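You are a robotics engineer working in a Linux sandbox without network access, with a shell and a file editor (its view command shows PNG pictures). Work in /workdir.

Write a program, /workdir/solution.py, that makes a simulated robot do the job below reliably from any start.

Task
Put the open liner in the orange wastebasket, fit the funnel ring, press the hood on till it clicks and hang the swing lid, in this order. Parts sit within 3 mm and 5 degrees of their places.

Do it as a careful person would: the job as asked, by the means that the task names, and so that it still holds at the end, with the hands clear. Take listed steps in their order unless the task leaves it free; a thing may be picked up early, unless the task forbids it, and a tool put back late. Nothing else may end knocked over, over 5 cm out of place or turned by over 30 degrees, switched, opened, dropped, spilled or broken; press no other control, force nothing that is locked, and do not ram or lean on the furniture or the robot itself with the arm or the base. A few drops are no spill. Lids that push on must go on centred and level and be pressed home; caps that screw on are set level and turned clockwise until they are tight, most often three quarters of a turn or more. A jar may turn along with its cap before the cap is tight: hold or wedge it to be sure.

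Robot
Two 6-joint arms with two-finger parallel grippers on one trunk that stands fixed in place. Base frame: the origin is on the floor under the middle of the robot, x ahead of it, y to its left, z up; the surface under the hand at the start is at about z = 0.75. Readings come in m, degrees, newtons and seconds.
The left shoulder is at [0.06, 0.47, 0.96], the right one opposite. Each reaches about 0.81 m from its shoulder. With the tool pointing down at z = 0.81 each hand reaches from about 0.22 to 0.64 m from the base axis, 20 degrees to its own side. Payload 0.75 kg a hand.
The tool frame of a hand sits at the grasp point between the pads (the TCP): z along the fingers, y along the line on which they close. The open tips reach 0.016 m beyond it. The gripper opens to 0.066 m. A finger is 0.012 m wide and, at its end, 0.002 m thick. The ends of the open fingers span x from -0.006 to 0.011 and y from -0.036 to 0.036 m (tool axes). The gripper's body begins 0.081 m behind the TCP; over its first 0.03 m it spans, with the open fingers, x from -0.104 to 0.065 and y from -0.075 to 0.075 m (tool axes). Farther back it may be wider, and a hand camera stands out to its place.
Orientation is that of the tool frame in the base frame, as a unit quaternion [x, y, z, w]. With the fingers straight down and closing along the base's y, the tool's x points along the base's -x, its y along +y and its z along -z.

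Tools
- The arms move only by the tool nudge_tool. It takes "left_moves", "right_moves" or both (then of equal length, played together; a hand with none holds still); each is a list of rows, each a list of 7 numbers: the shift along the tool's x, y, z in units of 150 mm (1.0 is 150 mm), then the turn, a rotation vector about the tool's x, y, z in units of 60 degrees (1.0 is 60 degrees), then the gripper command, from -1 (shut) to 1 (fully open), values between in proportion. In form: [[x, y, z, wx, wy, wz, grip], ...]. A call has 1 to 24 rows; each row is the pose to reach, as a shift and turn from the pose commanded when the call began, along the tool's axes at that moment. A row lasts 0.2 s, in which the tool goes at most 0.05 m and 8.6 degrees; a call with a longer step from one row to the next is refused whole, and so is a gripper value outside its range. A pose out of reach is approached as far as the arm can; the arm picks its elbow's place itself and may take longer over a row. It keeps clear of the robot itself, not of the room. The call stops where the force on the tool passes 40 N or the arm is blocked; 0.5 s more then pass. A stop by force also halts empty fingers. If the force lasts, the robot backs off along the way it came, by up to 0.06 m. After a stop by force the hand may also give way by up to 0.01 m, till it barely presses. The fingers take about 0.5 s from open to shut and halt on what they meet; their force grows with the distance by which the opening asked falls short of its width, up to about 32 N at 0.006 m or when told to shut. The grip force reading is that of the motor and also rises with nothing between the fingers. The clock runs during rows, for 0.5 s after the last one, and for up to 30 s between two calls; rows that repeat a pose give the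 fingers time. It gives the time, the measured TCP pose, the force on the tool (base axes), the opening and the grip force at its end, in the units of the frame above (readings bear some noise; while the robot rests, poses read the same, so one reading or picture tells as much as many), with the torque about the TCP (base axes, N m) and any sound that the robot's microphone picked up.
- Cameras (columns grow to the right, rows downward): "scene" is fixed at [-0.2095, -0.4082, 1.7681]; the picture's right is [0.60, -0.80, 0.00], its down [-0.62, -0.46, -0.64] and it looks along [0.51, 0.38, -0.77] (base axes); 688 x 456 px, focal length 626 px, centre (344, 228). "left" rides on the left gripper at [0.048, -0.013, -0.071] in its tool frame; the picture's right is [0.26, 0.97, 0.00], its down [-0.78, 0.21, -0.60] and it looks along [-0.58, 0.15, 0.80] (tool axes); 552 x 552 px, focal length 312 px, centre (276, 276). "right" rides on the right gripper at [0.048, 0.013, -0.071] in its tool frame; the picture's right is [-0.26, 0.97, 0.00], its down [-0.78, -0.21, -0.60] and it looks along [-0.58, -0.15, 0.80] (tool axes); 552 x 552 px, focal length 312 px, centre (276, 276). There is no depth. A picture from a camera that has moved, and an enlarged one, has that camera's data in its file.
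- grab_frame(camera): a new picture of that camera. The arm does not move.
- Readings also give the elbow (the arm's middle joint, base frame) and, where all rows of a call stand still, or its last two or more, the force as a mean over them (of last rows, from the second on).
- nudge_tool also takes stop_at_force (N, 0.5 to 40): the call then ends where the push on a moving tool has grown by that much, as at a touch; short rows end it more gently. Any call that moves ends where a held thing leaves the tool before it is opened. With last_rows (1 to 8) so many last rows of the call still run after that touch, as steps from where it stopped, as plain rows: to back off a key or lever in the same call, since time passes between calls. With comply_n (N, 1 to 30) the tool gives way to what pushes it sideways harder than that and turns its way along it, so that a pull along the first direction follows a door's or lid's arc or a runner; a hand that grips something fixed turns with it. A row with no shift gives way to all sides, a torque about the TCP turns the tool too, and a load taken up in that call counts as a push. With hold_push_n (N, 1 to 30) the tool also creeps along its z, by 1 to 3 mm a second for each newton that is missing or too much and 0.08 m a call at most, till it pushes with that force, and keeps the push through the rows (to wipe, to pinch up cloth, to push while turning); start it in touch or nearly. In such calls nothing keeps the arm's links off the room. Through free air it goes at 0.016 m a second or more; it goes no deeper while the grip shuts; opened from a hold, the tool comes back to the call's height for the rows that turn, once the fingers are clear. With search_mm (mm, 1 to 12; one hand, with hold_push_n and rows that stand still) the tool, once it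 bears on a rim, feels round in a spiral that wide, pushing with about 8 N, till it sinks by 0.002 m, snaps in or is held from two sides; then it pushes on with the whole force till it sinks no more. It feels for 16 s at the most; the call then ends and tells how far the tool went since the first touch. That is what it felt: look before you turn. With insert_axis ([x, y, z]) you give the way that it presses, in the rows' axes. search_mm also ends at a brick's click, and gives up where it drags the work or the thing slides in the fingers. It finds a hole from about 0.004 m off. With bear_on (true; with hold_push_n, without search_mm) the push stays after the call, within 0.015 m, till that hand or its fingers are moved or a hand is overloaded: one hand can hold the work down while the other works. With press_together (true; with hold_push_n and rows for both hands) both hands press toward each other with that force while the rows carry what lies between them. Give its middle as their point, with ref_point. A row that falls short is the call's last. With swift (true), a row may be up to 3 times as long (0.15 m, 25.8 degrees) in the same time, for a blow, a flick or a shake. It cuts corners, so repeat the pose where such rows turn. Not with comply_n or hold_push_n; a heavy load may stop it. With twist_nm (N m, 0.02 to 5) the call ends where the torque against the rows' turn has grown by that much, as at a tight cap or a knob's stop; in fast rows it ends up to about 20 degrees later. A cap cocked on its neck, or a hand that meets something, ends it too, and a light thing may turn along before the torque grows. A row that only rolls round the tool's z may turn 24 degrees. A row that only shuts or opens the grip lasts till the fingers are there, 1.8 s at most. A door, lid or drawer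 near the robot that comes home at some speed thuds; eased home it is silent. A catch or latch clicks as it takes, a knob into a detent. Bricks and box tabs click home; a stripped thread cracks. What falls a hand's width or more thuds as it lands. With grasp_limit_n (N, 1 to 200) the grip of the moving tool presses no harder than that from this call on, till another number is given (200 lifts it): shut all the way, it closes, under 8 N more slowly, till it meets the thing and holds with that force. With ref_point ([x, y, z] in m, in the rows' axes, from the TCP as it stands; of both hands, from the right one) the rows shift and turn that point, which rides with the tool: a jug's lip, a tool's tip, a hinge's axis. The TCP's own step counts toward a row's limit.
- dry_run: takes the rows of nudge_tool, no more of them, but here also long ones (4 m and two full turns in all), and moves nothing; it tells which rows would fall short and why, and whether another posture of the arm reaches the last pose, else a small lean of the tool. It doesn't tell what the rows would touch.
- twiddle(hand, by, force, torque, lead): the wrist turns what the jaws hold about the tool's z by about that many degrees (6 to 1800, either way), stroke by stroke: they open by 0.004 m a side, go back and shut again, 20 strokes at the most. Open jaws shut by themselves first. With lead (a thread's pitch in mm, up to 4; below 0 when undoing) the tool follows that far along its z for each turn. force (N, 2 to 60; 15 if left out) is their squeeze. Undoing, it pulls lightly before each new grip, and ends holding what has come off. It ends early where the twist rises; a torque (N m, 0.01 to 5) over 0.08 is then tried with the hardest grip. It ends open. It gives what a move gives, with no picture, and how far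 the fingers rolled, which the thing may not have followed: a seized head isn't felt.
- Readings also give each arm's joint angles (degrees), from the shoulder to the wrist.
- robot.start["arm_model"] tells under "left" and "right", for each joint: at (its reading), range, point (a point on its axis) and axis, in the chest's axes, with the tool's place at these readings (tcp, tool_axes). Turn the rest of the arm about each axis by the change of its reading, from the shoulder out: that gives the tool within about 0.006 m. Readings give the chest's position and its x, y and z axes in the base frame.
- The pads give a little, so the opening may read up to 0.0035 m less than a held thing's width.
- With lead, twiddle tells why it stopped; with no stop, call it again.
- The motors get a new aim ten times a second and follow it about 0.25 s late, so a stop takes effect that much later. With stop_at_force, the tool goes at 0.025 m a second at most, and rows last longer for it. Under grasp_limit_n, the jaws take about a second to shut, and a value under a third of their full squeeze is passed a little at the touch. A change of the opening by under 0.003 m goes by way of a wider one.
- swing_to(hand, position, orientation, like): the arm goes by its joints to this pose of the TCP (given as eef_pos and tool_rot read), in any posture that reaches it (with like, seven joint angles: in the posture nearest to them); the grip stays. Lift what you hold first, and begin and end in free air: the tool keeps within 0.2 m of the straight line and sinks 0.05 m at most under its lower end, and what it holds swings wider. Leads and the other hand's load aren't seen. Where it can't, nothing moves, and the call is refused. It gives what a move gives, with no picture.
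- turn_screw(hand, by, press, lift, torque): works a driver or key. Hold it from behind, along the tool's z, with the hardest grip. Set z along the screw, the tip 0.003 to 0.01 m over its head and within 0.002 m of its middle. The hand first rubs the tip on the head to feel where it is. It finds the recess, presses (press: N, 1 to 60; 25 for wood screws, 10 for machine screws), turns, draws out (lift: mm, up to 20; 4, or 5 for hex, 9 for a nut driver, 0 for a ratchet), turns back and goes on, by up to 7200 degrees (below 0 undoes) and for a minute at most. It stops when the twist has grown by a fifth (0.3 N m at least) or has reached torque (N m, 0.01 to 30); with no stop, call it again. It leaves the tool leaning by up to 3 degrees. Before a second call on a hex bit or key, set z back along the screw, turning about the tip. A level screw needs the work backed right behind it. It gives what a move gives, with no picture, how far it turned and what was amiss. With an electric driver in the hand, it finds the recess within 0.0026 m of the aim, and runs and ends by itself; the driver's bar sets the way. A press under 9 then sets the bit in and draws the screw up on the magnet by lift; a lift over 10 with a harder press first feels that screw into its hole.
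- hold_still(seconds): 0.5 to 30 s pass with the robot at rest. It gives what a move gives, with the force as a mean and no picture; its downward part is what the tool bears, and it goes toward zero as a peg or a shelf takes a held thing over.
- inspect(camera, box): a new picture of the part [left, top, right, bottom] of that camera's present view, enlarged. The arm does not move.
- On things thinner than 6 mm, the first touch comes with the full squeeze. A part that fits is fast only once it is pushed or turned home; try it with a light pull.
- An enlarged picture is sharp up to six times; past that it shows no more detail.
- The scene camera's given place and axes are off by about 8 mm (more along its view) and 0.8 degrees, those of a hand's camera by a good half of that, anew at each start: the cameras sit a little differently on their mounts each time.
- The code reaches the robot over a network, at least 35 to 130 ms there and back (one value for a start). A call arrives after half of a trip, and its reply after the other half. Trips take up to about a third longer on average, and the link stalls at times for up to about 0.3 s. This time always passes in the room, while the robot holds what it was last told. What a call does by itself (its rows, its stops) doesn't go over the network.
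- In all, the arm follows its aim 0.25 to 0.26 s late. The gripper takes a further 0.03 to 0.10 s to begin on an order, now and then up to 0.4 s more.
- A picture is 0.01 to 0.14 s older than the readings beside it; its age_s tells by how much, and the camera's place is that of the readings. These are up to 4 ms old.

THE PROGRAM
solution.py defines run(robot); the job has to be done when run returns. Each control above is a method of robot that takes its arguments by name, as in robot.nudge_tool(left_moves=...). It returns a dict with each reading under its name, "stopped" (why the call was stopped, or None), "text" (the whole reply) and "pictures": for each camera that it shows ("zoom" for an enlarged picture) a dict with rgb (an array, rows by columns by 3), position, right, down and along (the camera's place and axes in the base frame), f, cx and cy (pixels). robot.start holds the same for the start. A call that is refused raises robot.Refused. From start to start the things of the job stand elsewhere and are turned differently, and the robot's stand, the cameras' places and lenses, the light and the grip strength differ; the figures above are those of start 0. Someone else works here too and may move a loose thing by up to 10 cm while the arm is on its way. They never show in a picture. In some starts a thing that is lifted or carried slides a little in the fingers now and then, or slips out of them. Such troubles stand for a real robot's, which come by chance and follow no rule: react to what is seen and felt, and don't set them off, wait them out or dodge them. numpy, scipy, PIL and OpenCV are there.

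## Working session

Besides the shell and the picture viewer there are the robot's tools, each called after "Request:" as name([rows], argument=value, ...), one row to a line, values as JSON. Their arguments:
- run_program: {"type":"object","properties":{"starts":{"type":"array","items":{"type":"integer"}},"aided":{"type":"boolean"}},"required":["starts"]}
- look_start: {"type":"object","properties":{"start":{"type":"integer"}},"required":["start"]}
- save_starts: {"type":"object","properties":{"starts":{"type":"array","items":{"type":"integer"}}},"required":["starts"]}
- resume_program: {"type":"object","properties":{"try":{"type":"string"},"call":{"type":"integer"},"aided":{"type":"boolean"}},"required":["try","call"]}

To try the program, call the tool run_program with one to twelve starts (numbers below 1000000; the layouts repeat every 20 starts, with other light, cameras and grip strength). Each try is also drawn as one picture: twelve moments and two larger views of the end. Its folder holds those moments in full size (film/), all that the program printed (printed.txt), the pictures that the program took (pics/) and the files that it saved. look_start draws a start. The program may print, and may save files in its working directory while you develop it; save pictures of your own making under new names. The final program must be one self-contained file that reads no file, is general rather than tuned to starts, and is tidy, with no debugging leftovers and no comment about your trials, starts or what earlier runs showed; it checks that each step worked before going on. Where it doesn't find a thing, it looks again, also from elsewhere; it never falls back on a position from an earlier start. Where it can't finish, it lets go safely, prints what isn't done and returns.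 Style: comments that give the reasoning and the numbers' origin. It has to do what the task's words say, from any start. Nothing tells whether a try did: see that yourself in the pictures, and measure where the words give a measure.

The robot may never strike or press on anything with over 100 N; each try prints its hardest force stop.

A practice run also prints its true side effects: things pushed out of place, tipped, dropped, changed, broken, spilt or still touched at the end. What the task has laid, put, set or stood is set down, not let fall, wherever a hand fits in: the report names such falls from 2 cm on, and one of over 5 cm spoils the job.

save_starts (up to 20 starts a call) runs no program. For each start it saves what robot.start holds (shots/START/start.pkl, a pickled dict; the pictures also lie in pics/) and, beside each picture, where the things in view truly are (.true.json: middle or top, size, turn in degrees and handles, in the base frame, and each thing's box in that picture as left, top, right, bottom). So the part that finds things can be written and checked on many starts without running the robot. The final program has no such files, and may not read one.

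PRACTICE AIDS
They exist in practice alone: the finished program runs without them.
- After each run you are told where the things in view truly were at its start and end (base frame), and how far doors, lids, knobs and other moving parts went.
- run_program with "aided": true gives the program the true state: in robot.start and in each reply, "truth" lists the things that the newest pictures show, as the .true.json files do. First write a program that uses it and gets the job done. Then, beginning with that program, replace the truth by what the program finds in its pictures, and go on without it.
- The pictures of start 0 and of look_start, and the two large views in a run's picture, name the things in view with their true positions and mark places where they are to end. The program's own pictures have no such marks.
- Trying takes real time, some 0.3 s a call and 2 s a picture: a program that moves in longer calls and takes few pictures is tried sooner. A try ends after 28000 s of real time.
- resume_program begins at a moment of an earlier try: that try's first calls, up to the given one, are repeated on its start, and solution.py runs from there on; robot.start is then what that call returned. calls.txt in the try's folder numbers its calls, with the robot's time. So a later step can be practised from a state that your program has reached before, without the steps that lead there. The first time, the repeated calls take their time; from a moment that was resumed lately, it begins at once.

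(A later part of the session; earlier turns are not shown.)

```bash
cd /workdir && ls && wc -l src/*.py && cat mk.sh && cat src/a_geometry.py
```

```text
__pycache__
dev
mk.sh
mont.py
pics
runs
shots
solution.py
src
src_old2
src_old3
start0
v
  232 src/a_geometry.py
  318 src/b_vision.py
  208 src/c_arm.py
  155 src/d_rig.py
  232 src/e_plan.py
  485 src/f_job.py
 1630 total
#!/bin/bash
# no argument: final file; "dev": with diagnostics; other: experiment
cd /workdir
if [ -z "$1" ]; then cat src/[a-z]_*.py | grep -v '#D$' > solution.py
else cat src/[a-z]_*.py dev/exp_base.py dev/$1.py > solution.py; fi
python3 -m py_compile solution.py
import collections
import copy
import itertools

import cv2
import numpy as np
from scipy.spatial.transform import Rotation

MM = 0.001
DEG = np.pi / 180
TABLE = 0.75  # height of the work surface, from the robot's description
HANDS = ("left", "right")


# ---------------------------------------------------------------- rigid motions

def pose(position=(0, 0, 0), turn=(0, 0, 0)):
    """4 x 4 pose from a position and a rotation vector."""
    result = np.eye(4)
    result[:3, :3] = Rotation.from_rotvec(turn).as_matrix()
    result[:3, 3] = position
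    return result


def shift(x=0.0, y=0.0, z=0.0):
    return pose((x, y, z))


def spin(x=0.0, y=0.0, z=0.0):
    return pose(turn=(x, y, z))


def inverse(frame):
    result = np.eye(4)
    result[:3, :3] = frame[:3, :3].T
    result[:3, 3] = -frame[:3, :3].T @ frame[:3, 3]
    return result


def apply(frame, points):
    return np.asarray(points) @ frame[:3, :3].T + frame[:3, 3]


def offset(frame, other):
    """Shift and rotation vector that lead from frame to other, in the frame's axes."""
    step = inverse(frame) @ other
    return np.r_[step[:3, 3], Rotation.from_matrix(step[:3, :3]).as_rotvec()]


def moved(frame, step):
    """The reverse of offset."""
    return frame @ pose(step[:3], step[3:])


def from_axes(x, y, z, position):
    """Pose from axes that are rounded, hence not quite square to each other."""
    return pose(position, Rotation.from_matrix(np.c_[x, y, z]).as_rotvec())


def heading(frame):
    return np.arctan2(frame[1, 0], frame[0, 0])


def same_way(frame, like):
    """The pose, or its half turn (after which all parts look the same), whichever is nearer to like."""
    return frame if frame[:3, 0] @ like[:3, 0] > 0 else frame @ spin(z=np.pi)


def about(point, turn):
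    """A turn by a rotation vector about a point."""
    return pose(point, turn) @ shift(*-np.asarray(point))


def unit(vectors):
    return vectors / np.maximum(np.linalg.norm(vectors, axis=-1, keepdims=True), 1e-12)


def dot(a, b):
    return (a * b).sum(-1)


# ---------------------------------------------------------------- shapes

def outline(half_x, half_y, z, radius=0):
    """Level rectangle, with rounded corners if a radius is given."""
    points = []
    for k, (sx, sy) in enumerate(((1, 1), (-1, 1), (-1, -1), (1, -1))):
        for angle in np.linspace(k, k + 1, 5 if radius else 1) * np.pi / 2:
            points.append((sx * (half_x - radius) + radius * np.cos(angle),
                           sy * (half_y - radius) + radius * np.sin(angle), z))
    return points


def skin(*loops):
    """Triangles that join each closed loop to the next."""
    return [triangle for a, b in zip(loops, loops[1:]) for i in range(len(a))
            for triangle in ((a[i - 1], a[i], b[i]), (a[i - 1], b[i], b[i - 1]))]


def cap(loop):
    return [(loop[0], a, b) for a, b in zip(loop[1:], loop[2:])]


def slab(x0, x1, top, bottom):
    """Prism along x; top and bottom give the y >= 0 half of its symmetric section."""
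    top, bottom = ([(-y, z) for y, z in half[::-1] if y > 0] + half for half in (top, bottom))
    ends = [[(x, y, z) for y, z in top + bottom[::-1]] for x in (x0, x1)]
    return skin(*ends) + [triangle for e in ends for i in range(len(top) - 1)
                          for triangle in cap([e[i], e[i + 1], e[-2 - i], e[-1 - i]])]


def rod(x0, x1, z, radius):
    ends = [[(x, radius * np.cos(a), z + radius * np.sin(a))
             for a in np.arange(14) * np.pi / 7] for x in (x0, x1)]
    return skin(*ends) + cap(ends[1])


def behind(triangles, eye, points):
    """Which points have a triangle between them and the eye."""
    rays, corners = points - eye, triangles - eye
    sides = np.cross(corners, np.roll(corners, -1, 1))
    volume = dot(sides[:, 0], corners[:, 2])
    a, b, c = (rays @ (sides[:, k] * np.sign(volume)[:, None]).T for k in range(3))
    # A point's own faces must not count, so the last 0.4 mm of the ray are left out.
    reach = 1 - 0.4 * MM / np.linalg.norm(rays, axis=1, keepdims=True)
    return ((a > 0) & (b > 0) & (c > 0) & (np.abs(volume) < (a + b + c) * reach)).any(1)


class Shape:
    """A part's surface and points every 3 mm along its edges.

    The origin is the middle of the part's foot, x runs along its long side. `painted` are the
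    faces that show the part's colour from above; `slack` is how far the real part may differ.
    The arguments are in mm.
    """

    def __init__(self, name, colour, triangles, painted=None, slack=0.6):
        self.name, self.colour, self.slack = name, colour, slack * MM
        self.triangles, self.painted = np.array(triangles) * MM, np.array(painted or triangles) * MM
        self.size = np.abs(self.triangles).max((0, 1))
        wings = {}
        for triangle in self.triangles.round(7):
            for k in range(3):
                ends = tuple(sorted(map(tuple, (triangle[k - 2], triangle[k - 1]))))
                wings.setdefault(ends, []).append(triangle[k])
        samples = []
        for (a, b), tips in wings.items():
            a, span = np.array(a), np.subtract(b, a)
            along, tips = unit(span), np.array([tips[0], tips[-1]]) - a
            faces = unit(tips - np.outer(tips @ along, along))
            count = int(np.linalg.norm(span) / (3 * MM) + 0.5)
            if faces[0] @ faces[1] > -0.995:
                samples += [(a + span * (i + 0.5) / count, along, *faces) for i in range(count)]
        self.points, self.along, self.face_a, self.face_b = np.array(samples).transpose(1, 0, 2)
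        # The facets of something rounded show as an edge only on the contour.
        self.sharp = dot(self.face_a, self.face_b) > -0.75
        self.tints = np.full(len(self.points), colour, object)

    def joined(self, other, frame):
        """This shape with another one fixed on top of it, whose colour is then the one to look for."""
        both = copy.copy(self)
        both.colour, both.painted = other.colour, apply(frame, other.painted)
        both.painted = both.painted[both.painted[:, :, 2].min(1) > 0.13]  # the basket hides what is lower
        for name, motion in (("triangles", frame), ("points", frame), ("sharp", None), ("tints", None),
                             *((name, shift(*-frame[:3, 3]) @ frame) for name in ("along", "face_a", "face_b"))):
            added = getattr(other, name)
            setattr(both, name, np.concatenate([getattr(self, name), added if motion is None else apply(motion, added)]))
        both.size = np.abs(both.triangles).max((0, 1))
        return both

    def visible(self, eye):
        """Indices of the edge points seen from eye, and which of them lie on a contour."""
        across = np.cross(self.along, self.points - eye)
        contour = dot(across, self.face_a) * dot(across, self.face_b) > 0
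        index = np.flatnonzero(contour | self.sharp)
        index = index[~behind(self.triangles, eye, self.points[index])]
        return index, contour[index]


def make_shapes():
    """The five parts. The sizes (mm) were measured by fitting these forms to enlarged pictures."""
    foot, floor = outline(67.6, 54.6, 0, 8), outline(65, 52.5, 4, 5)
    rim = [outline(73.85 + out, 61.35 + out, 148.7 + up, 7.4 + out)
           for out, up in 1.5 * np.array([(np.cos(a), np.sin(a)) for a in np.linspace(0, np.pi, 6)])]
    basket = cap(foot) + cap(floor) + skin(foot, *rim, floor)
    heel = [outline(60.5 - inset, 46.8 - inset, z, 3.5 - inset) for inset, z in ((2.5, 0), (0.7, 0.7), (0, 2.5))]
    mouth = outline(60.8, 47.5, 132, 3.5)
    liner = cap(heel[0]) + skin(*heel, mouth)
    section = [outline(*corner) for corner in (
        (75, 62.5, 25), (66.2, 53.7, 25), (66.2, 53.7, 22.5), (67.3, 54.8, 22.49),
        (44.5, 32.3, 0.8), (46.4, 34.4, 0), (69.3, 56.8, 22.5), (75, 62.5, 22.5))]
    ring, flange = skin(*section, section[0]), skin(*section[:2])
    section = [outline(*corner) for corner in (
        (79, 66.5, 0), (78.6, 66.2, 18), (59.2, 49.5, 18), (59.2, 49.5, 15.5),
        (76.5, 64, 15.5), (76.5, 64, 0))]
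    gable = [(3.1, 46.3), (3.11, 51), (7.8, 56.8), (55.5, 18.01)]
    hood = skin(*section, section[0])
    lid = (slab(-58.2, 58.2, [(0, 30.8), (46, 2.6)], [(0, 27), (44.8, 0)])
           + slab(-21.6, 21.6, [(2.7, 44.2)], [(2.7, 29)]))
    for side in (1, -1):
        hood += slab(side * 59.3, side * 64.2, gable, [(y, 18) for y, _ in gable])
        lid += rod(side * 58.2, side * 68, 28.9, 2.4)
    return (Shape("wastebasket", "orange", basket), Shape("liner", "black", liner, liner + cap(mouth), slack=1.6),
            Shape("funnel ring", "white", ring, flange), Shape("hood", "slate", hood),
            Shape("swing lid", "orange", lid))


BASKET, LINER, RING, HOOD, LID = make_shapes()

TIP = shift(3 * MM, 0, 16 * MM)  # middle of the fingers' end in the tool frame
# Points on the gripper's hull: the body as the robot's description gives it, fingers, camera and wrist.
HULL = np.array([(x, y, z) for x in (-0.104, -0.02, 0.065) for y in (-0.075, 0, 0.075) for z in (-0.081, -0.111)]
                + [(x, y, -0.036) for x in (-0.023, 0.021) for y in (-0.045, 0.045)]
                + [(0.06, 0, -0.06), (0, 0, -0.16), (0, 0, -0.21)])
# A finger's outline as its own camera sees it, in the tool frame with y counted from the
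# pad: the back, the end and the front edge. Triangulated from pictures at several openings.
FINGER_EDGES = np.array([[(15.4, 16.4, -18), (9.1, 2.1, 14)],
                         [(7.6, 0.4, 16), (-0.9, 0.4, 16)],
                         [(-3.1, 0.7, 11), (-15.6, 4.1, -25)]]) * MM


def gripper_surface(opening):
    """Triangles that wrap the fingers and the hand a little generously, in the tool frame."""
    def section(x0, x1, y0, y1, z):
        return [(x0, y0, z), (x1, y0, z), (x1, y1, z), (x0, y1, z)]

    finger = [section(-3.5, 10, -0.7, 3, 17.3), section(-15.5, 17, 0, 18.5, -18),
              section(-23, 21, 0, 32, -36), section(-34, 21, 0, 42, -72)]
    finger = np.array(skin(*finger) + cap(finger[0])) + (0, opening / 2 / MM, 0)
    body = [section(-34, 21, -75, 75, -72), section(-45, 30, -75, 75, -115),
            section(-30, 30, -30, 30, -116), section(-30, 30, -30, 30, -220)]
    return np.concatenate([finger, finger * (1, -1, 1), skin(*body) + cap(body[0])]) * MM
```

```bash
cd /workdir && cat src/b_vision.py
```

```text
# ---------------------------------------------------------------- pictures

def sample(image, pixels):
    """Bilinear lookup; pixels has the shape (rows, columns, 2)."""
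    return cv2.remap(image, pixels.astype(np.float32), None, cv2.INTER_LINEAR,
                     borderMode=cv2.BORDER_REPLICATE)


def soft_step(value, low, high):
    """-1 up to low, +1 from high on."""
    return np.clip(2 * (value - low) / (high - low) - 1, -1, 1)


class Body:
    """Something whose pose is estimated: a camera, or a part with its shape.

    `doubt` holds the standard deviations of the pose along and about its own axes.
    """

    def __init__(self, frame, doubt, shape=None):
        self.pose, self.doubt, self.shape = frame, np.array(doubt, float), shape


STANDING = (0.05, 0.05, 0.2 * MM, 0.1 * DEG, 0.1 * DEG, 0.5)  # free only on its support
FIXED = (0.01 * MM,) * 3 + (0.01 * DEG,) * 3
WIDE_SEARCH = (30, 18, 11, 7, 5, 3, 2.5)


class Picture:
    """A picture, its camera, and the grippers (triangles in the camera's frame) that hide things."""

    def __init__(self, data, camera, screens=()):
        self.rgb, self.camera, self.screens = data["rgb"], camera, list(screens)
        self.focal = data["f"]
        self.centre = np.array([data["cx"], data["cy"]]) - 0.5  # pixel centres are whole numbers
        self.limit = np.array(self.rgb.shape[1::-1])
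        # The root evens out the noise and lifts edges in the dark parts.
        root = cv2.GaussianBlur(np.sqrt(self.rgb.astype(np.float32) / 255 + 0.01), (0, 0), 0.9)
        self.slope = [cv2.Sobel(root, cv2.CV_32F, *order) / 8 for order in ((1, 0), (0, 1))]
        self.noise = float(np.median(np.linalg.norm(self.slope[0], axis=2)))
        self.colours = {}

    def pixels(self, points):
        """Points of the camera's frame in the picture."""
        return self.centre + self.focal * points[..., :2] / np.maximum(points[..., 2:], 1 * MM)

    def paint(self, triangles, scale=1.0, corner=(0, 0), size=None):
        """Mask of triangles (camera frame), scaled and cut out from corner on."""
        size = np.ceil(self.limit * scale).astype(int) if size is None else size
        mask = np.zeros(size[::-1], np.uint8)
        corners = (self.pixels(triangles) + 0.5) * scale - 0.5 - corner
        for triangle in np.round(np.clip(corners, -1e5, 1e5) * 8).astype(np.int32):
            cv2.fillConvexPoly(mask, triangle, 1, shift=3)
        return mask

    def colour(self, name):
        """Map from -1 to 1 of how much a pixel looks like the named colour."""
        if not self.colours:
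            rgb = cv2.GaussianBlur(self.rgb.astype(np.float32), (0, 0), 1.2) + 4
            # The light's cast and strength come from the grey table: it fills most of the
            # picture's dull (chroma under 0.3) and not dark pixels.
            light = rgb.mean(2)
            dull = (np.ptp(rgb, axis=2) < 0.3 * rgb.max(2)) & (light > 0.6 * np.percentile(light, 85))
            rgb /= np.median(rgb[dull], 0) if dull.any() else light.mean()
            red, green, blue = rgb.transpose(2, 0, 1)
            light = rgb.mean(2)
            around = cv2.medianBlur(np.uint8(np.clip(light * 120, 0, 255)), 41) / np.float32(120)
            self.colours = {
                "orange": np.minimum(soft_step(np.log(red / green), 0.12, 0.4), soft_step(red, 0.2, 0.4)),
                "black": -soft_step(red, 0.45, 0.8),
                "slate": np.minimum(soft_step(np.log(blue / red), 0.03, 0.2), -soft_step(blue, 1.0, 1.3)),
                "white": np.minimum(soft_step(light / np.maximum(around, 0.85), 1.0, 1.2),
                                    -soft_step(np.abs(np.log(red / blue)), 0.2, 0.4))}
        return self.colours[name]

    def scale(self, body):
        """Pixels for a metre at the body."""
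        return self.focal / np.linalg.norm(apply(body.pose, (0, 0, 0.8 * body.shape.size[2])) - self.camera.pose[:3, 3])

    def grain(self, body):
        """The unit in which the body's edges are judged: a pixel, or more if it is close or enlarged."""
        return max(1.0, body.shape.slack * self.scale(body) / 1.3)

    def uncertainty(self, body):
        """By how many pixels the doubts about body and camera may put an edge off."""
        spreads = np.array([body.doubt[0], body.doubt[3:].max() * body.shape.size.max() / 2, self.camera.doubt[0]])
        return np.linalg.norm([*spreads * self.scale(body), self.camera.doubt[3] * self.focal])

    def edges(self, body, others, reach, vote=False):
        """Looks for the body's edges within reach pixels of where its pose puts them.

        Returns the edge points that should show (body frame), the edges' normals in the
        picture, the pixels found, their weights (0: none found) and the contour flags.
        """
        shape, view = body.shape, inverse(self.camera.pose) @ body.pose
        index, contour = shape.visible(inverse(view)[:3, 3])
        points = apply(view, shape.points[index])
        pixels = self.pixels(points)
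        shown = (points[:, 2] > 0.02) & ((pixels > 3) & (pixels < self.limit - 4)).all(1)
        for screen in self.screens + [apply(inverse(self.camera.pose) @ other.pose, other.shape.triangles)
                                      for other in others if other is not body]:
            shown[shown] = ~behind(screen, np.zeros(3), points[shown])
        index, contour, pixels = index[shown], contour[shown], pixels[shown]
        if not len(index):
            return np.zeros((0, 3)), pixels, pixels, np.zeros(0), contour
        along = unit(self.pixels(apply(view, shape.points[index] + 0.1 * MM * shape.along[index])) - pixels)
        normal = along[:, ::-1] * (-1, 1)
        inward = self.pixels(apply(view, shape.points[index] + 0.1 * MM * (shape.face_a + shape.face_b)[index])) - pixels
        normal *= np.where(dot(normal, inward) > 0, -1, 1)[:, None]
        steps = np.arange(-reach, reach + 0.25, 0.5)
        line = pixels[:, None] + normal[:, None] * steps[:, None]
        # Three parallel lines are averaged, against the grain.
        slope = np.stack([sum(sample(s, line + k * along[:, None]) for k in (-2, 0, 2)) / 3
                          for s in self.slope], -1)
        strength, stray = (np.linalg.norm(dot(slope, way[:, None, None]), axis=2) for way in (normal, along))
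        middle = strength[:, 1:-1]
        peak = ((middle > strength[:, :-2]) & (middle >= strength[:, 2:])
                & (middle > 2.5 * stray[:, 1:-1]) & (middle > 0.002 + 1.5 * self.noise))
        merit = peak * np.minimum(middle / 0.03, 1)  # an edge counts fully from a slope of 0.03 a pixel on
        # On a contour, an edge at which the part's colour ends counts thrice as much as a shadow's or a glint's.
        for tint in set(shape.tints[index]):
            mine = contour & (shape.tints[index] == tint)
            drop = sum(np.sign(k) * sample(self.colour(tint), line[:, 1:-1] - k * normal[:, None]) for k in (-4, -2, 2, 4))
            merit[mine] *= np.clip(drop[mine] / 3, 0, 1) * 0.67 + 0.33
            if tint == "black":  # whatever is next to it is redder, even the basket's wall in the shade
                merit[mine] *= dot(slope[mine, 1:-1, 0], normal[mine, None]) > 0
        # Rims have edges side by side, and the nearest one is often the wrong one. So a wide search
        # first lets all points vote for a common shift, and then takes the edges nearest to that.
        expected, spread = np.zeros((len(index), 1)), reach
        if vote:
            shifts = np.array(list(itertools.product(np.linspace(-0.8, 0.8, 21) * reach, repeat=2)))
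            shifts = shifts[np.linalg.norm(shifts, axis=1) < 0.81 * reach]
            nearness = np.exp(-(np.subtract.outer(steps[1:-1], steps) / (0.15 * reach)) ** 2)
            ballots = (merit[:, :, None] * nearness[None]).max(1) * np.where(contour, 1, 0.5)[:, None]
            votes = np.take_along_axis(ballots, np.round(2 * (normal @ shifts.T + reach)).astype(int), 1).sum(0)
            expected = normal @ shifts[np.argmax(votes * (1 - 0.1 * dot(shifts, shifts) / reach ** 2))][:, None]
            spread = reach / 2
        merit = merit * np.exp(-2 * ((steps[1:-1] - expected) / spread) ** 2)
        best, rows = merit.argmax(1) + 1, np.arange(len(index))
        a, b, c = (strength[rows, best + k] for k in (-1, 0, 1))
        distance = steps[best] + np.clip(0.25 * (a - c) / np.minimum(a - 2 * b + c, -1e-9), -0.5, 0.5)
        weight = (merit.max(1) > 0) * np.minimum(b / 0.03, 1)
        return shape.points[index], normal, pixels + normal * distance[:, None], weight, contour

    def support(self, body, others=()):
        """Share of the body's contour that an edge confirms, and how many points show."""
        points, normal, found, weight, contour = self.edges(body, others, 3 * self.grain(body))
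        miss = dot(self.pixels(apply(inverse(self.camera.pose) @ body.pose, points)) - found, normal)
        hits = (weight > 0) & (np.abs(miss) < 1.3 * self.grain(body))
        return (hits[contour].mean() if contour.any() else 0.0), int(contour.sum())


def fit(pictures, parts, reaches=WIDE_SEARCH):
    """Moves cameras and parts, each as its doubt allows, till the parts' edges meet the pictures'.

    Gauss-Newton on the distances across the edges, with Cauchy weights against clutter.
    Each entry of reaches is one new search for the edges, that many grains wide if the doubts
    call for as much.
    """
    bodies = list({id(b): b for b in [p.camera for p in pictures] + list(parts)}.values())
    slot = {id(body): slice(6 * k, 6 * k + 6) for k, body in enumerate(bodies)}
    priors = [body.pose for body in bodies]
    stiffness = np.concatenate([body.doubt for body in bodies]) ** -2.0
    for reach in reaches:
        matches = []
        for picture, part in itertools.product(pictures, parts):
            grain = picture.grain(part)
            width = min(reach * grain, max(3 * grain, 2.5 * picture.uncertainty(part)))
            matches.append((picture, part, grain, width, picture.edges(part, parts, width, vote=width > 5 * grain)))
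        for _ in range(3):
            hessian = np.diag(stiffness)
            gradient = stiffness * np.concatenate([offset(a, b.pose) for a, b in zip(priors, bodies)])
            for picture, part, grain, width, (points, normal, found, weight, contour) in matches:
                view = inverse(picture.camera.pose) @ part.pose
                seen = apply(view, points)
                miss = dot(picture.pixels(seen) - found, normal)
                pull = np.c_[normal, -dot(normal, seen[:, :2]) / seen[:, 2]] * picture.focal / seen[:, 2:]
                own = pull @ view[:3, :3]
                jacobian = np.zeros((len(points), len(gradient)))
                jacobian[:, slot[id(picture.camera)]] = -np.c_[pull, np.cross(seen, pull)]
                jacobian[:, slot[id(part)]] = np.c_[own, np.cross(points, own)]
                # Neighbouring points err alike, so each counts as a reading good to 2 grains only.
                trust = weight * np.where(contour, 1, 0.5) / (1 + (4 * miss / width) ** 2) / (2 * grain) ** 2
                hessian += jacobian.T @ (jacobian * trust[:, None])
                gradient += jacobian.T @ (miss * trust)
            step = -np.linalg.solve(hessian, gradient)
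            for body in bodies:
                body.pose = moved(body.pose, step[slot[id(body)]])


def agreement(pictures, body, others):
    """Share of the body's contour, over all pictures, that an edge confirms."""
    shares, counts = np.array([picture.support(body, others) for picture in pictures]).T
    return shares @ counts / max(counts.sum(), 1)


def guesses(picture, shape, rests, region, count=4):
    """The poses on the table at which the shape's colour and outline suit the picture best.

    A mask of the shape, ringed by a band that should have another colour, is slid over
    the colour map at a third of the size. Perspective changes the mask, so it is drawn
    anew for each 7 cm cell of the region ((x0, x1), (y0, y1)) and each 15 degrees.
    """
    scale, margin, cell = 1 / 3, 150, 0.07
    colour = cv2.resize(picture.colour(shape.colour), None, fx=scale, fy=scale, interpolation=cv2.INTER_AREA)
    for screen in picture.screens:
        colour[picture.paint(screen, scale, size=np.array(colour.shape[::-1])) > 0] = 0
    colour = np.pad(colour, margin)
    to_camera, found = inverse(picture.camera.pose), []
    axes = [np.linspace(low + cell / 2, high - cell / 2, max(1, round((high - low) / cell)))
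            for low, high in region]
    for (x, y), rest in itertools.product(itertools.product(*axes), rests):
        top = apply(shift(x, y, TABLE) @ rest, shape.painted.reshape(-1, 3))
        middle = apply(to_camera, np.array([x, y, top[:, 2].mean()]))
        spot = picture.pixels(middle)
        if middle[2] < 0.1 or (spot < 0).any() or (spot > picture.limit).any():
            continue
        slide = int(0.7 * cell * picture.focal * scale / middle[2]) + 1
        for yaw in np.arange(0, 180 if rest[2, 2] ** 2 > 0.99 else 360, 15) * DEG:
            view = to_camera @ shift(x, y, TABLE) @ spin(z=yaw) @ rest
            pixels = picture.pixels(apply(view, shape.triangles.reshape(-1, 3))) * scale
            corner = np.floor(pixels.min(0)).astype(int) - 5
            size = np.ceil(pixels.max(0)).astype(int) + 5 - corner
            low, high = corner + margin - slide, corner + margin + size + slide
            if (low < 0).any() or (high > colour.shape[::-1]).any():
                continue
            window = colour[low[1]:high[1], low[0]:high[0]]
            if (window > 0).mean() < 0.03:
                break
            mask = picture.paint(apply(view, shape.painted), scale, corner, size)
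            band = cv2.dilate(mask, np.ones((7, 7), np.uint8)) - mask
            score = cv2.matchTemplate(window, np.float32(mask / mask.sum() - band / band.sum()), cv2.TM_CCORR)
            _, best, _, at = cv2.minMaxLoc(score)
            ray = picture.camera.pose[:3, :3] @ np.r_[
                (spot + (np.array(at) - slide) / scale - picture.centre) / picture.focal, 1]
            eye = picture.camera.pose[:3, 3]
            place = eye + ray * (top[:, 2].mean() - eye[2]) / min(ray[2], -0.05)
            found.append((best / 2, shift(place[0], place[1], TABLE) @ spin(z=yaw) @ rest))
    chosen = []
    for score, frame in sorted(found, key=lambda entry: -entry[0]):
        if score > 0.2 and len(chosen) < count and all(
                np.linalg.norm(frame[:3, 3] - other[:3, 3]) > 0.03 or abs(frame[:3, 0] @ other[:3, 0]) < 0.85
                or frame[:3, 2] @ other[:3, 2] < 0.85 for other in chosen):
            chosen.append(frame)
    return chosen


def colour_match(picture, part, others=()):
    """How well the part's colour fills its painted faces and ends at their border (up to 1)."""
    to_camera = inverse(picture.camera.pose)
    mask = picture.paint(apply(to_camera @ part.pose, part.shape.painted))
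    band = cv2.dilate(mask, np.ones((13, 13), np.uint8)) - mask
    for screen in picture.screens + [apply(to_camera @ o.pose, o.shape.triangles) for o in others]:
        free = 1 - picture.paint(screen)
        mask, band = mask * free, band * free
    if not mask.any() or not band.any():
        return 0.0
    colour = picture.colour(part.shape.colour)
    return float(colour[mask > 0].mean() - colour[band > 0].mean()) / 2


def recognise(picture, shape, region, expected=(), rests=(np.eye(4),), least=150):
    """The best fit of a shape that lies on the table within the region, or None.

    At least `least` points of its contour must show. The picture's camera is left at the
    pose that goes with the fit.
    """
    camera, best = picture.camera.pose, (0, None, picture.camera.pose)
    for guess in [*expected, *guesses(picture, shape, rests, region)]:
        picture.camera.pose, part = camera, Body(guess, STANDING, shape)
        fit([picture], [part])
        (support, count), colour = picture.support(part), colour_match(picture, part)
        if support > 0.68 and colour > 0.35 and count >= least and support + colour > best[0]:
            best = (support + colour, part, picture.camera.pose)
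    picture.camera.pose = best[2]
    return best[1]


def camera_mount(hand, data):
    """Pose in the tool frame of a hand's camera, corrected by where its open fingers show.

    The camera sits some mm off its given place; the fingers are the reference that counts.
    data is a picture with fully open fingers; the nominal place is from the robot's description.
    """
    side = 1 if hand == "left" else -1
    nominal = from_axes((side * 0.2566, 0.9665, 0), (-0.7756, side * 0.206, -0.5968),
                        (-0.5768, side * 0.1529, 0.8025), (0.048, -side * 0.0125, -0.0715))
    picture = Picture(data, None)
    light = cv2.GaussianBlur(np.sqrt(picture.rgb.max(2).astype(np.float32) / 255), (0, 0), 1)
    points, along = [], []
    for finger, ((a, b), count) in itertools.product((1, -1), zip(FINGER_EDGES, (24, 8, 24))):
        points += list((np.linspace(a, b, count) + (0, 0.033, 0)) * (1, finger, 1))
        along += [(b - a) * (finger, 1, finger) / 100] * count
    points, along = np.array(points), np.array(along)

    def project(error, points=points):
        return picture.pixels(apply(inverse(shift(*error[:3]) @ nominal @ spin(*error[3:])), points))

    error = np.zeros(6)
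    outward = unit(project(error, points + along) - project(error))[:, ::-1] * (-1, 1)
    grid = np.array(list(itertools.product(range(-12, 13), range(-10, 11), range(-12, 13, 2)))) * MM
    pixels = project(error, points - grid[:, None])
    contrast = sample(light, pixels + 3 * outward) - sample(light, pixels - 3 * outward)
    error[:3] = grid[np.clip(contrast, -0.15, 0.15).mean(1).argmax()]
    stiffness = np.array((10 * MM,) * 3 + (0.7 * DEG,) * 3) ** -2.0
    for reach in (5, 3, 3):
        steps = np.arange(-reach, reach + 0.1, 0.25)
        line = project(error)[:, None] + outward[:, None] * steps[:, None]
        rise = sample(light, line + 0.75 * outward[:, None]) - sample(light, line - 0.75 * outward[:, None])
        miss = steps[rise.argmax(1)]
        trust = (rise.max(1) > 0.04) / (1 + (3 * miss / reach) ** 2)
        jacobian = np.array([dot(project(error + 1e-5 * e) - project(error), outward) / 1e-5 for e in np.eye(6)])
        error += np.linalg.solve(jacobian * trust @ jacobian.T + np.diag(stiffness),
                                 jacobian @ (trust * miss) - stiffness * error)
    confirmed = (rise.max(1) > 0.04) & (np.abs(miss) < 1.1)
    return shift(*error[:3]) @ nominal @ spin(*error[3:]), confirmed.reshape(2, -1).mean(1).min()
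```

```bash
cd /workdir && cat src/c_arm.py src/d_rig.py
```

```text
# ---------------------------------------------------------------- arms

class Linkage:
    """Kinematics of one arm, sized from robot.start["arm_model"].

    The six angles turn about z, y, y, z, y, z of an arm that points straight up at zero.
    """

    def __init__(self, start, hand):
        model = start["arm_model"][hand]
        chest = from_axes(*start["chest axes"], start["chest position"])
        joints = [0, 1, 3, 4, 5, 6]  # the model's third joint is a dummy without travel
        _, shoulder, elbow, _, wrist, _ = np.array(model["point"])[joints]
        self.base = chest @ shift(*shoulder)
        self.upper, self.fore, self.palm = np.linalg.norm(
            np.diff([shoulder, elbow, wrist, model["tcp"]], axis=0), axis=1)
        # The upper arm is cranked forward; the left arm counts its three rolls the other way.
        self.crank = np.arccos(unit(elbow - shoulder)[2]) - model["at"][1] * DEG
        mirror = np.sign(model["axis"][0][2])
        self.limits = np.sort(np.array(model["range"])[joints].T * (mirror, 1, 1, mirror, 1, mirror), 0) * DEG

    def frames(self, angles):
        """Frames after each of the six joints; the last one is the tool's."""
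        a = angles
        steps = (spin(z=a[0]), spin(y=a[1]),
                 pose(self.upper * np.array([np.sin(self.crank), 0, np.cos(self.crank)]), (0, a[2], 0)),
                 spin(z=a[3]), pose((0, 0, self.fore), (0, a[4], 0)), pose((0, 0, self.palm), (0, 0, a[5])))
        return list(itertools.accumulate(steps, np.matmul, initial=self.base))[1:]

    def tool(self, angles):
        return self.frames(angles)[-1]

    def levers(self, angles):
        """The lever that a downward force at the tool has on each joint."""
        frames = self.frames(angles)
        return np.array([frame[:3, axis] @ np.cross((frames[5] - frame)[:3, 3], (0, 0, -1))
                         for frame, axis in zip(frames, (2, 1, 1, 2, 1, 2))])

    def angles(self, tool):
        """Joint angles with the elbow up and the wrist bent down, or None out of reach."""
        tool = inverse(self.base) @ tool
        x, y, z = tool[:3, 3] - self.palm * tool[:3, 2]
        bend = (x * x + y * y + z * z - self.upper ** 2 - self.fore ** 2) / (2 * self.upper * self.fore)
        if abs(bend) > 1.01:
            return None
        bend = np.arccos(np.clip(bend, -1, 1))
        waist = np.arctan2(y, x)
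        lean = np.arctan2(np.hypot(x, y), z) - np.arctan2(self.fore * np.sin(bend), self.upper + self.fore * np.cos(bend))
        wrist = (spin(y=-lean - bend) @ spin(z=-waist) @ tool)[:3, :3]
        return np.array([waist, lean - self.crank, bend + self.crank, np.arctan2(wrist[1, 2], wrist[0, 2]),
                         np.arccos(np.clip(wrist[2, 2], -1, 1)), np.arctan2(wrist[2, 1], -wrist[2, 0])])

    def solve(self, tool):
        """As angles, but None also near a joint's limit, the stretched arm or the robot's body."""
        angles = self.angles(tool)
        if angles is None or angles[2] < self.crank + 12 * DEG or angles[4] < 15 * DEG:
            return None
        # The robot keeps its hands off its platform and its arms' feet; dry runs showed by how much.
        x, y, z = apply(tool, HULL).T
        if (((x < 0.195) & (z < 0.835)) | ((np.hypot(x - self.base[0, 3], y - self.base[1, 3]) < 0.11) & (z < 1))).any():
            return None
        return angles if ((angles > self.limits[0] + 7 * DEG) & (angles < self.limits[1] - 7 * DEG)).all() else None


class Trouble(Exception):
    """A step did not work out; the text says how."""


# The joints are soft and have friction. Measured: each gives by SAG for a metre of lever, and
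# slides only while its command leads by LEAD, plus LEAD_BY_LEVER for a metre of lever.
SAG = np.array([0, 2.05, 1.43, 1.6, 1.6, 0]) * DEG
LEAD = np.array([0.28, 0, 0.2, 0.2, 0.18, 0.35]) * DEG
LEAD_BY_LEVER = np.array([0, 1.45, 1.1, 0, 0, 0]) * DEG
FULL_OPENING = 0.066
DOWN = spin(y=np.pi)  # fingers down, closing along y
PARKING = (0.24, 0.45, 1.14)  # high, and ahead of the shoulder (left hand; mirrored for the right)


class Hand:
    """One arm. All poses here are true ones: the readings are corrected by `error`."""

    def __init__(self, rig, name):
        self.rig, self.name = rig, name
        self.side = 1 if name == "left" else -1
        self.linkage = Linkage(rig.reading, name)
        self.error = np.zeros(6)  # true minus read joint angles, learnt from the pictures
        self.aim = self.read()  # joint angles last asked for
        self.bias, self.drag = np.zeros(6), np.zeros(6)  # sag and friction beyond the model, here and now
        self.opening = FULL_OPENING  # opening last commanded
        self.mount, self.mount_quality = camera_mount(name, rig.reading["pictures"][name])

    def as_read(self):
        reading = self.rig.reading
        return pose(reading[self.name + "_eef_pos"], Rotation.from_quat(reading[self.name + "_tool_rot"]).as_rotvec())

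    def read(self):
        return self.linkage.angles(self.as_read())

    def tool(self):
        return self.linkage.tool(self.read() + self.error)

    def width(self):
        return self.rig.reading[self.name + "_gripper_width"]

    def looking(self, eye, target, up):
        """Tool pose that puts the camera at eye, with the target 18 degrees above the picture's
        middle, where the fingers do not hide it."""
        along = unit(np.subtract(target, eye))
        right = unit(np.cross(along, up))
        return from_axes(right, np.cross(along, right), along, eye) @ spin(x=-18 * DEG) @ inverse(self.mount)

    def angles_for(self, tool):
        angles = self.linkage.angles(tool)
        if angles is None:
            raise Trouble(f"a pose is out of the {self.name} hand's reach")
        return angles - self.error

    def sag(self, angles):
        return SAG * self.linkage.levers(angles)

    def rows(self, path):
        """Rows for nudge_tool that lead through these joint angles, with the sag made good."""
        origin, *tools = (self.linkage.tool(angles - self.sag(angles)) for angles in (self.aim, *path))
        return [[*map(float, offset(origin, tool) / np.repeat([0.15, 60 * DEG], 3)),
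                 2 * float(self.opening) / FULL_OPENING - 1] for tool in tools]

    def play(self, path, **options):
        for k in range(0, len(path), 24):
            self.rig.send({self: path[k:k + 24]}, **options)

    def timed(self, corners, pace):
        """Joint angles for each 0.2 s along the corners, at pace times 0.15 m and 35 degrees a second."""
        path = np.concatenate([corners[:1]] + [np.linspace(a, b, 9)[1:] for a, b in zip(corners, corners[1:])])
        tools = [self.linkage.tool(angles) for angles in path]
        steps = np.array([offset(a, b) for a, b in zip(tools, tools[1:])]).reshape(-1, 2, 3)
        clock = np.r_[0, np.cumsum((np.linalg.norm(steps, axis=2) / (0.03, 7 * DEG)).max(1) / pace + 1e-6)]
        ticks = np.linspace(0, clock[-1], int(clock[-1]) + 2)[1:]
        return np.array([np.interp(ticks, clock, joint) for joint in path.T]).T

    def move(self, waypoints, pace=1.0):
        self.play(self.timed([self.aim, *waypoints], pace))

    def go(self, tool, pace=1.0):
        self.move([self.angles_for(tool)], pace)

    def glide(self, tool, pace=0.5):
        """As go, but in a straight line."""
        start = self.tool()
        self.move([self.angles_for(moved(start, offset(start, tool) * share))
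                   for share in (0.25, 0.5, 0.75, 1)], pace)

    def drawn_back(self, tool):
        """The waypoint above and behind a pose by which the hand comes and goes, if it is in reach."""
        ways = [self.linkage.solve(shift(z=up) @ tool @ shift(z=-0.05)) for up in (0.07, 0.04, 0.01)]
        return [angles - self.error for angles in ways if angles is not None][:1]

    def park(self):
        parking = self.angles_for(shift(*np.multiply(PARKING, (1, self.side, 1))) @ DOWN)
        if np.abs(parking - self.aim)[:5].max() > 3 * DEG:
            low = self.tool()[2, 3] < 1.08
            self.move(self.drawn_back(self.tool()) * int(low) + [np.r_[parking[:5], self.aim[5]]])
        # Rows count from the robot's last command, which a stop leaves unknown. Free air tells it.
        if np.abs(self.aim - self.read()).max() > 1.5 * DEG:
            print("  resync", (self.aim - self.read()) / DEG)  #D
            self.aim = self.read()
        self.bias, self.drag = np.zeros(6), np.zeros(6)

    def visit(self, tool):
        """Goes to a pose by way of the parking place, where the wide hand has room to roll."""
        self.park()
        goal = self.angles_for(tool)
        self.move([np.r_[self.aim[:5], goal[5]]], 1.2)
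        self.move(self.drawn_back(tool) + [goal])

    def grip(self, opening, **options):
        self.opening = opening
        self.play([self.aim] * 4, **options)

    def step(self, goal, pace, free):
        """A precise move to joint angles, good to about 1 mm. The command leads each joint by what
        its friction takes, and lets off at the end, or the joint would creep on.

        What a move through free air misses by goes half into the next one's lead.
        """
        here = self.read()
        course = np.sign(goal - here) * (np.abs(goal - here) > 0.08 * DEG)
        lead = self.bias + course * (LEAD + LEAD_BY_LEVER * np.abs(self.linkage.levers(goal)) + self.drag)
        path = [here, *self.timed([here, goal], pace), goal, goal, goal]
        self.play([angles + lead for angles in path] + [goal + self.bias])
        if free:
            miss = np.clip(goal - self.read(), -0.6 * DEG, 0.6 * DEG) * (np.abs(goal - here) > 0.25 * DEG) / 4
            self.bias, self.drag = self.bias + miss, self.drag + course * miss

    def follow(self, tool, pace=0.1, free=False):
        """Goes precisely along a straight line, in steps of 25 mm at most."""
        start = self.tool()
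        way = offset(start, tool)
        for share in np.linspace(0, 1, int(np.linalg.norm(way[:3]) / 0.025) + 2)[1:]:
            self.step(self.angles_for(moved(start, way * share)), pace, free)

    def land(self, tool, pace=0.2):
        """As follow, through free air, with up to three more steps to get within 0.8 mm sideways."""
        for _ in range(4):
            self.follow(tool, pace, free=True)
            if np.linalg.norm((self.tool() - tool)[:3, 3] * (1, 1, 0.5)) < 0.8 * MM:
                break


# ---------------------------------------------------------------- seeing with the hands

WORK_AREA = ((0.14, 0.7), (-0.77, 0.63))
# Camera places and the points looked at (left hand; mirrored for the right) for searching the
# table: high, and on the robot's side of the clutter at the back.
LOOKOUTS = [((0.25, 0.42, 1.24), (0.38, 0.4, 0.76)), ((0.25, 0.22, 1.24), (0.4, 0.16, 0.78)),
            ((0.32, 0.1, 1.2), (0.44, -0.02, 0.83)), ((0.38, 0.3, 1.24), (0.5, 0.25, 0.78)),
            ((0.18, 0.3, 1.2), (0.26, 0.2, 0.78)), ((0.36, 0.55, 1.22), (0.45, 0.58, 0.76))]
UNCALIBRATED = (0.01,) * 3 + (3 * DEG,) * 3
CALIBRATED = (4 * MM,) * 3 + (1.2 * DEG,) * 3


class Rig:
    """The robot, its hands and what is known about the parts' places."""

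    def __init__(self, robot):
        self.robot, self.reading = robot, robot.start
        self.hands = [Hand(self, name) for name in HANDS]
        self.left, self.right = self.hands
        self.spots = []  # x, y and yaw of each place where a part has stood
        self.spot_of = {}  # part's name -> index of its present spot
        self.snapped = False  # whether the microphone has heard something snap home
        self.sightings = []  # (hand, read joint angles, index of the spot, part in the tool frame)

    def other(self, hand):
        return self.right if hand is self.left else self.left

    def place(self, shape):
        x, y, yaw = self.spots[self.spot_of[shape.name]]
        return shift(x, y, TABLE) @ spin(z=yaw)

    def new_spot(self, shape, frame):
        """Notes that a part has come to stand elsewhere."""
        self.spot_of[shape.name] = len(self.spots)
        self.spots.append(np.r_[frame[:2, 3], heading(frame)])

    def send(self, paths, **options):
        """Moves one hand or both; paths gives the joint angles for each of their rows."""
        try:
            self.reading = self.robot.nudge_tool(
                **{hand.name + "_moves": hand.rows(path) for hand, path in paths.items()}, **options)
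        except self.robot.Refused as refusal:
            raise Trouble(f"a move was refused ({refusal})") from None
        self.snapped |= "snap" in str(self.reading.get("heard"))
        short = any(np.abs(path[-1] - hand.read()).max() > 8 * DEG for hand, path in paths.items())
        for hand, path in paths.items():
            # After a stop, or a row that fell short, the robot's command is where the tool is.
            hand.aim = hand.read() + hand.sag(hand.read()) if self.reading["stopped"] or short else np.array(path[-1])
        if self.reading["stopped"] or short:
            raise Trouble(f"a move ended early ({self.reading['stopped'] or 'out of reach'})")

    def rest(self, seconds=0.5):
        self.reading = self.robot.hold_still(seconds=seconds)

    def picture(self, hand, around=None, radius=0.125):
        """A new picture of the hand's camera, enlarged to a ball around a point if one is given."""
        camera = hand.tool() @ hand.mount
        if around is None:
            data = self.robot.grab_frame(camera=hand.name)["pictures"][hand.name]
            if hand.mount_quality < 0.9 and hand.width() > FULL_OPENING - 0.6 * MM:
                hand.mount, hand.mount_quality = max(
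                    (hand.mount, hand.mount_quality), camera_mount(hand.name, data), key=lambda m: m[1])
                camera = hand.tool() @ hand.mount
        else:
            lens = self.robot.start["pictures"][hand.name]
            size = len(lens["rgb"])
            x, y, z = apply(inverse(camera), around)
            half = int(np.clip(1.1 * lens["f"] * radius / z, 70, size / 2))
            u, v = np.clip(np.array([x, y]) * lens["f"] / z + size / 2, half, size - half).astype(int).tolist()
            data = self.robot.inspect(camera=hand.name, box=[u - half, v - half, u + half, v + half])["pictures"]["zoom"]
        known = sum(sighting[0] is hand for sighting in self.sightings) > 2
        return Picture(data, Body(camera, CALIBRATED if known else UNCALIBRATED),
                       [apply(inverse(camera) @ h.tool(), gripper_surface(h.width())) for h in self.hands])

    def calibrate(self):
        """Fits the joints' errors and the spots to the sightings so far.

        Constant joint offsets explain the readings' error to about 1 mm and 0.3 degrees.
        """
        spread = np.tile([0.4, 0.8, 0.8, 2.5, 2.5, 2.5], 2) * DEG

        def misfit(values):
            errors, spots = values[:12].reshape(2, 6), values[12:].reshape(-1, 3)
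            return np.concatenate([values[:12] / spread] + [
                offset(shift(*spots[number, :2], TABLE) @ spin(z=spots[number, 2]),
                       hand.linkage.tool(angles + errors[self.hands.index(hand)]) @ seen)
                / np.repeat([1.5 * MM, 0.6 * DEG], 3) for hand, angles, number, seen in self.sightings])

        values = np.concatenate([hand.error for hand in self.hands] + self.spots)
        for _ in range(2):
            miss = misfit(values)
            weight = (1 + (miss / 2) ** 2) ** -0.25
            jacobian = np.array([misfit(values + 1e-6 * e) - miss for e in np.eye(len(values))]).T / 1e-6
            values = values - np.linalg.lstsq(jacobian * weight[:, None], miss * weight, rcond=1e-9)[0]
        self.left.error, self.right.error = values[:12].reshape(2, 6)
        self.spots = list(values[12:].reshape(-1, 3))

    def record(self, hand, picture, part):
        """Learns from a part that stands upright on the table; returns its pose as this hand sees it."""
        name, seen = part.shape.name, part.pose
        if name in self.spot_of:
            seen = same_way(seen, self.place(part.shape))
            step = offset(self.place(part.shape), seen)
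        if (name not in self.spot_of or np.hypot(*step[:2]) > 3 * picture.camera.doubt[0]
                or abs(step[5]) > 3 * picture.camera.doubt[5]):
            self.new_spot(part.shape, seen)
        in_tool = hand.mount @ inverse(picture.camera.pose) @ seen
        self.sightings.append((hand, hand.read(), self.spot_of[name], in_tool))
        self.calibrate()
        picture.camera.pose = hand.tool() @ hand.mount
        print("  seen", hand.name, name, self.spot_of[name], fmt(offset(self.place(part.shape), hand.tool() @ in_tool)))  #D
        return hand.tool() @ in_tool

    def search(self, hand, shapes, looks=1):
        """Looks from one lookout after the other, at least `looks`, till all shapes are found.

        Returns those that were not.
        """
        missing = list(shapes)
        self.other(hand).park()
        hand.park()
        for number, lookout in enumerate(LOOKOUTS):
            if not missing and number >= looks:
                break
            hand.opening = FULL_OPENING
            hand.go(hand.looking(*np.multiply(lookout, (1, hand.side, 1)), up=(-1, 0, 0)))
            picture = self.picture(hand)
            for shape in shapes:
                part = recognise(picture, shape, WORK_AREA, [self.place(shape)] if shape.name in self.spot_of else [])
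                if part:
                    self.record(hand, picture, part)
                    missing = [other for other in missing if other is not shape]
        hand.park()
        return missing

    def relocate(self, hand, shape, picture):
        """Fits a part that should stand near its last place to the picture, and learns from that.

        Returns its pose as this hand sees it; the picture's camera is left to go with that pose.
        """
        last, camera, fits = self.place(shape), picture.camera.pose, []
        for x, y in ((0, 0), (1, 0), (-1, 0), (0, 1), (0, -1)):
            picture.camera.pose, part = camera, Body(last @ shift(0.01 * x, 0.01 * y), STANDING, shape)
            fit([picture], [part])
            support, count = picture.support(part)
            print("  relocate %.2f/%d" % (support, count), fmt(offset(last, part.pose)))  #D
            fits.append((support * (count > 60), part, picture.camera.pose))
            if fits[-1][0] > 0.85:
                break
        support, part, picture.camera.pose = max(fits, key=lambda entry: entry[0])
        if support < 0.68 or np.abs(offset(last, part.pose)[:2]).max() > 0.025:
            raise Trouble(f"the {shape.name} is not where it was")
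        return same_way(self.record(hand, picture, part), last)
```

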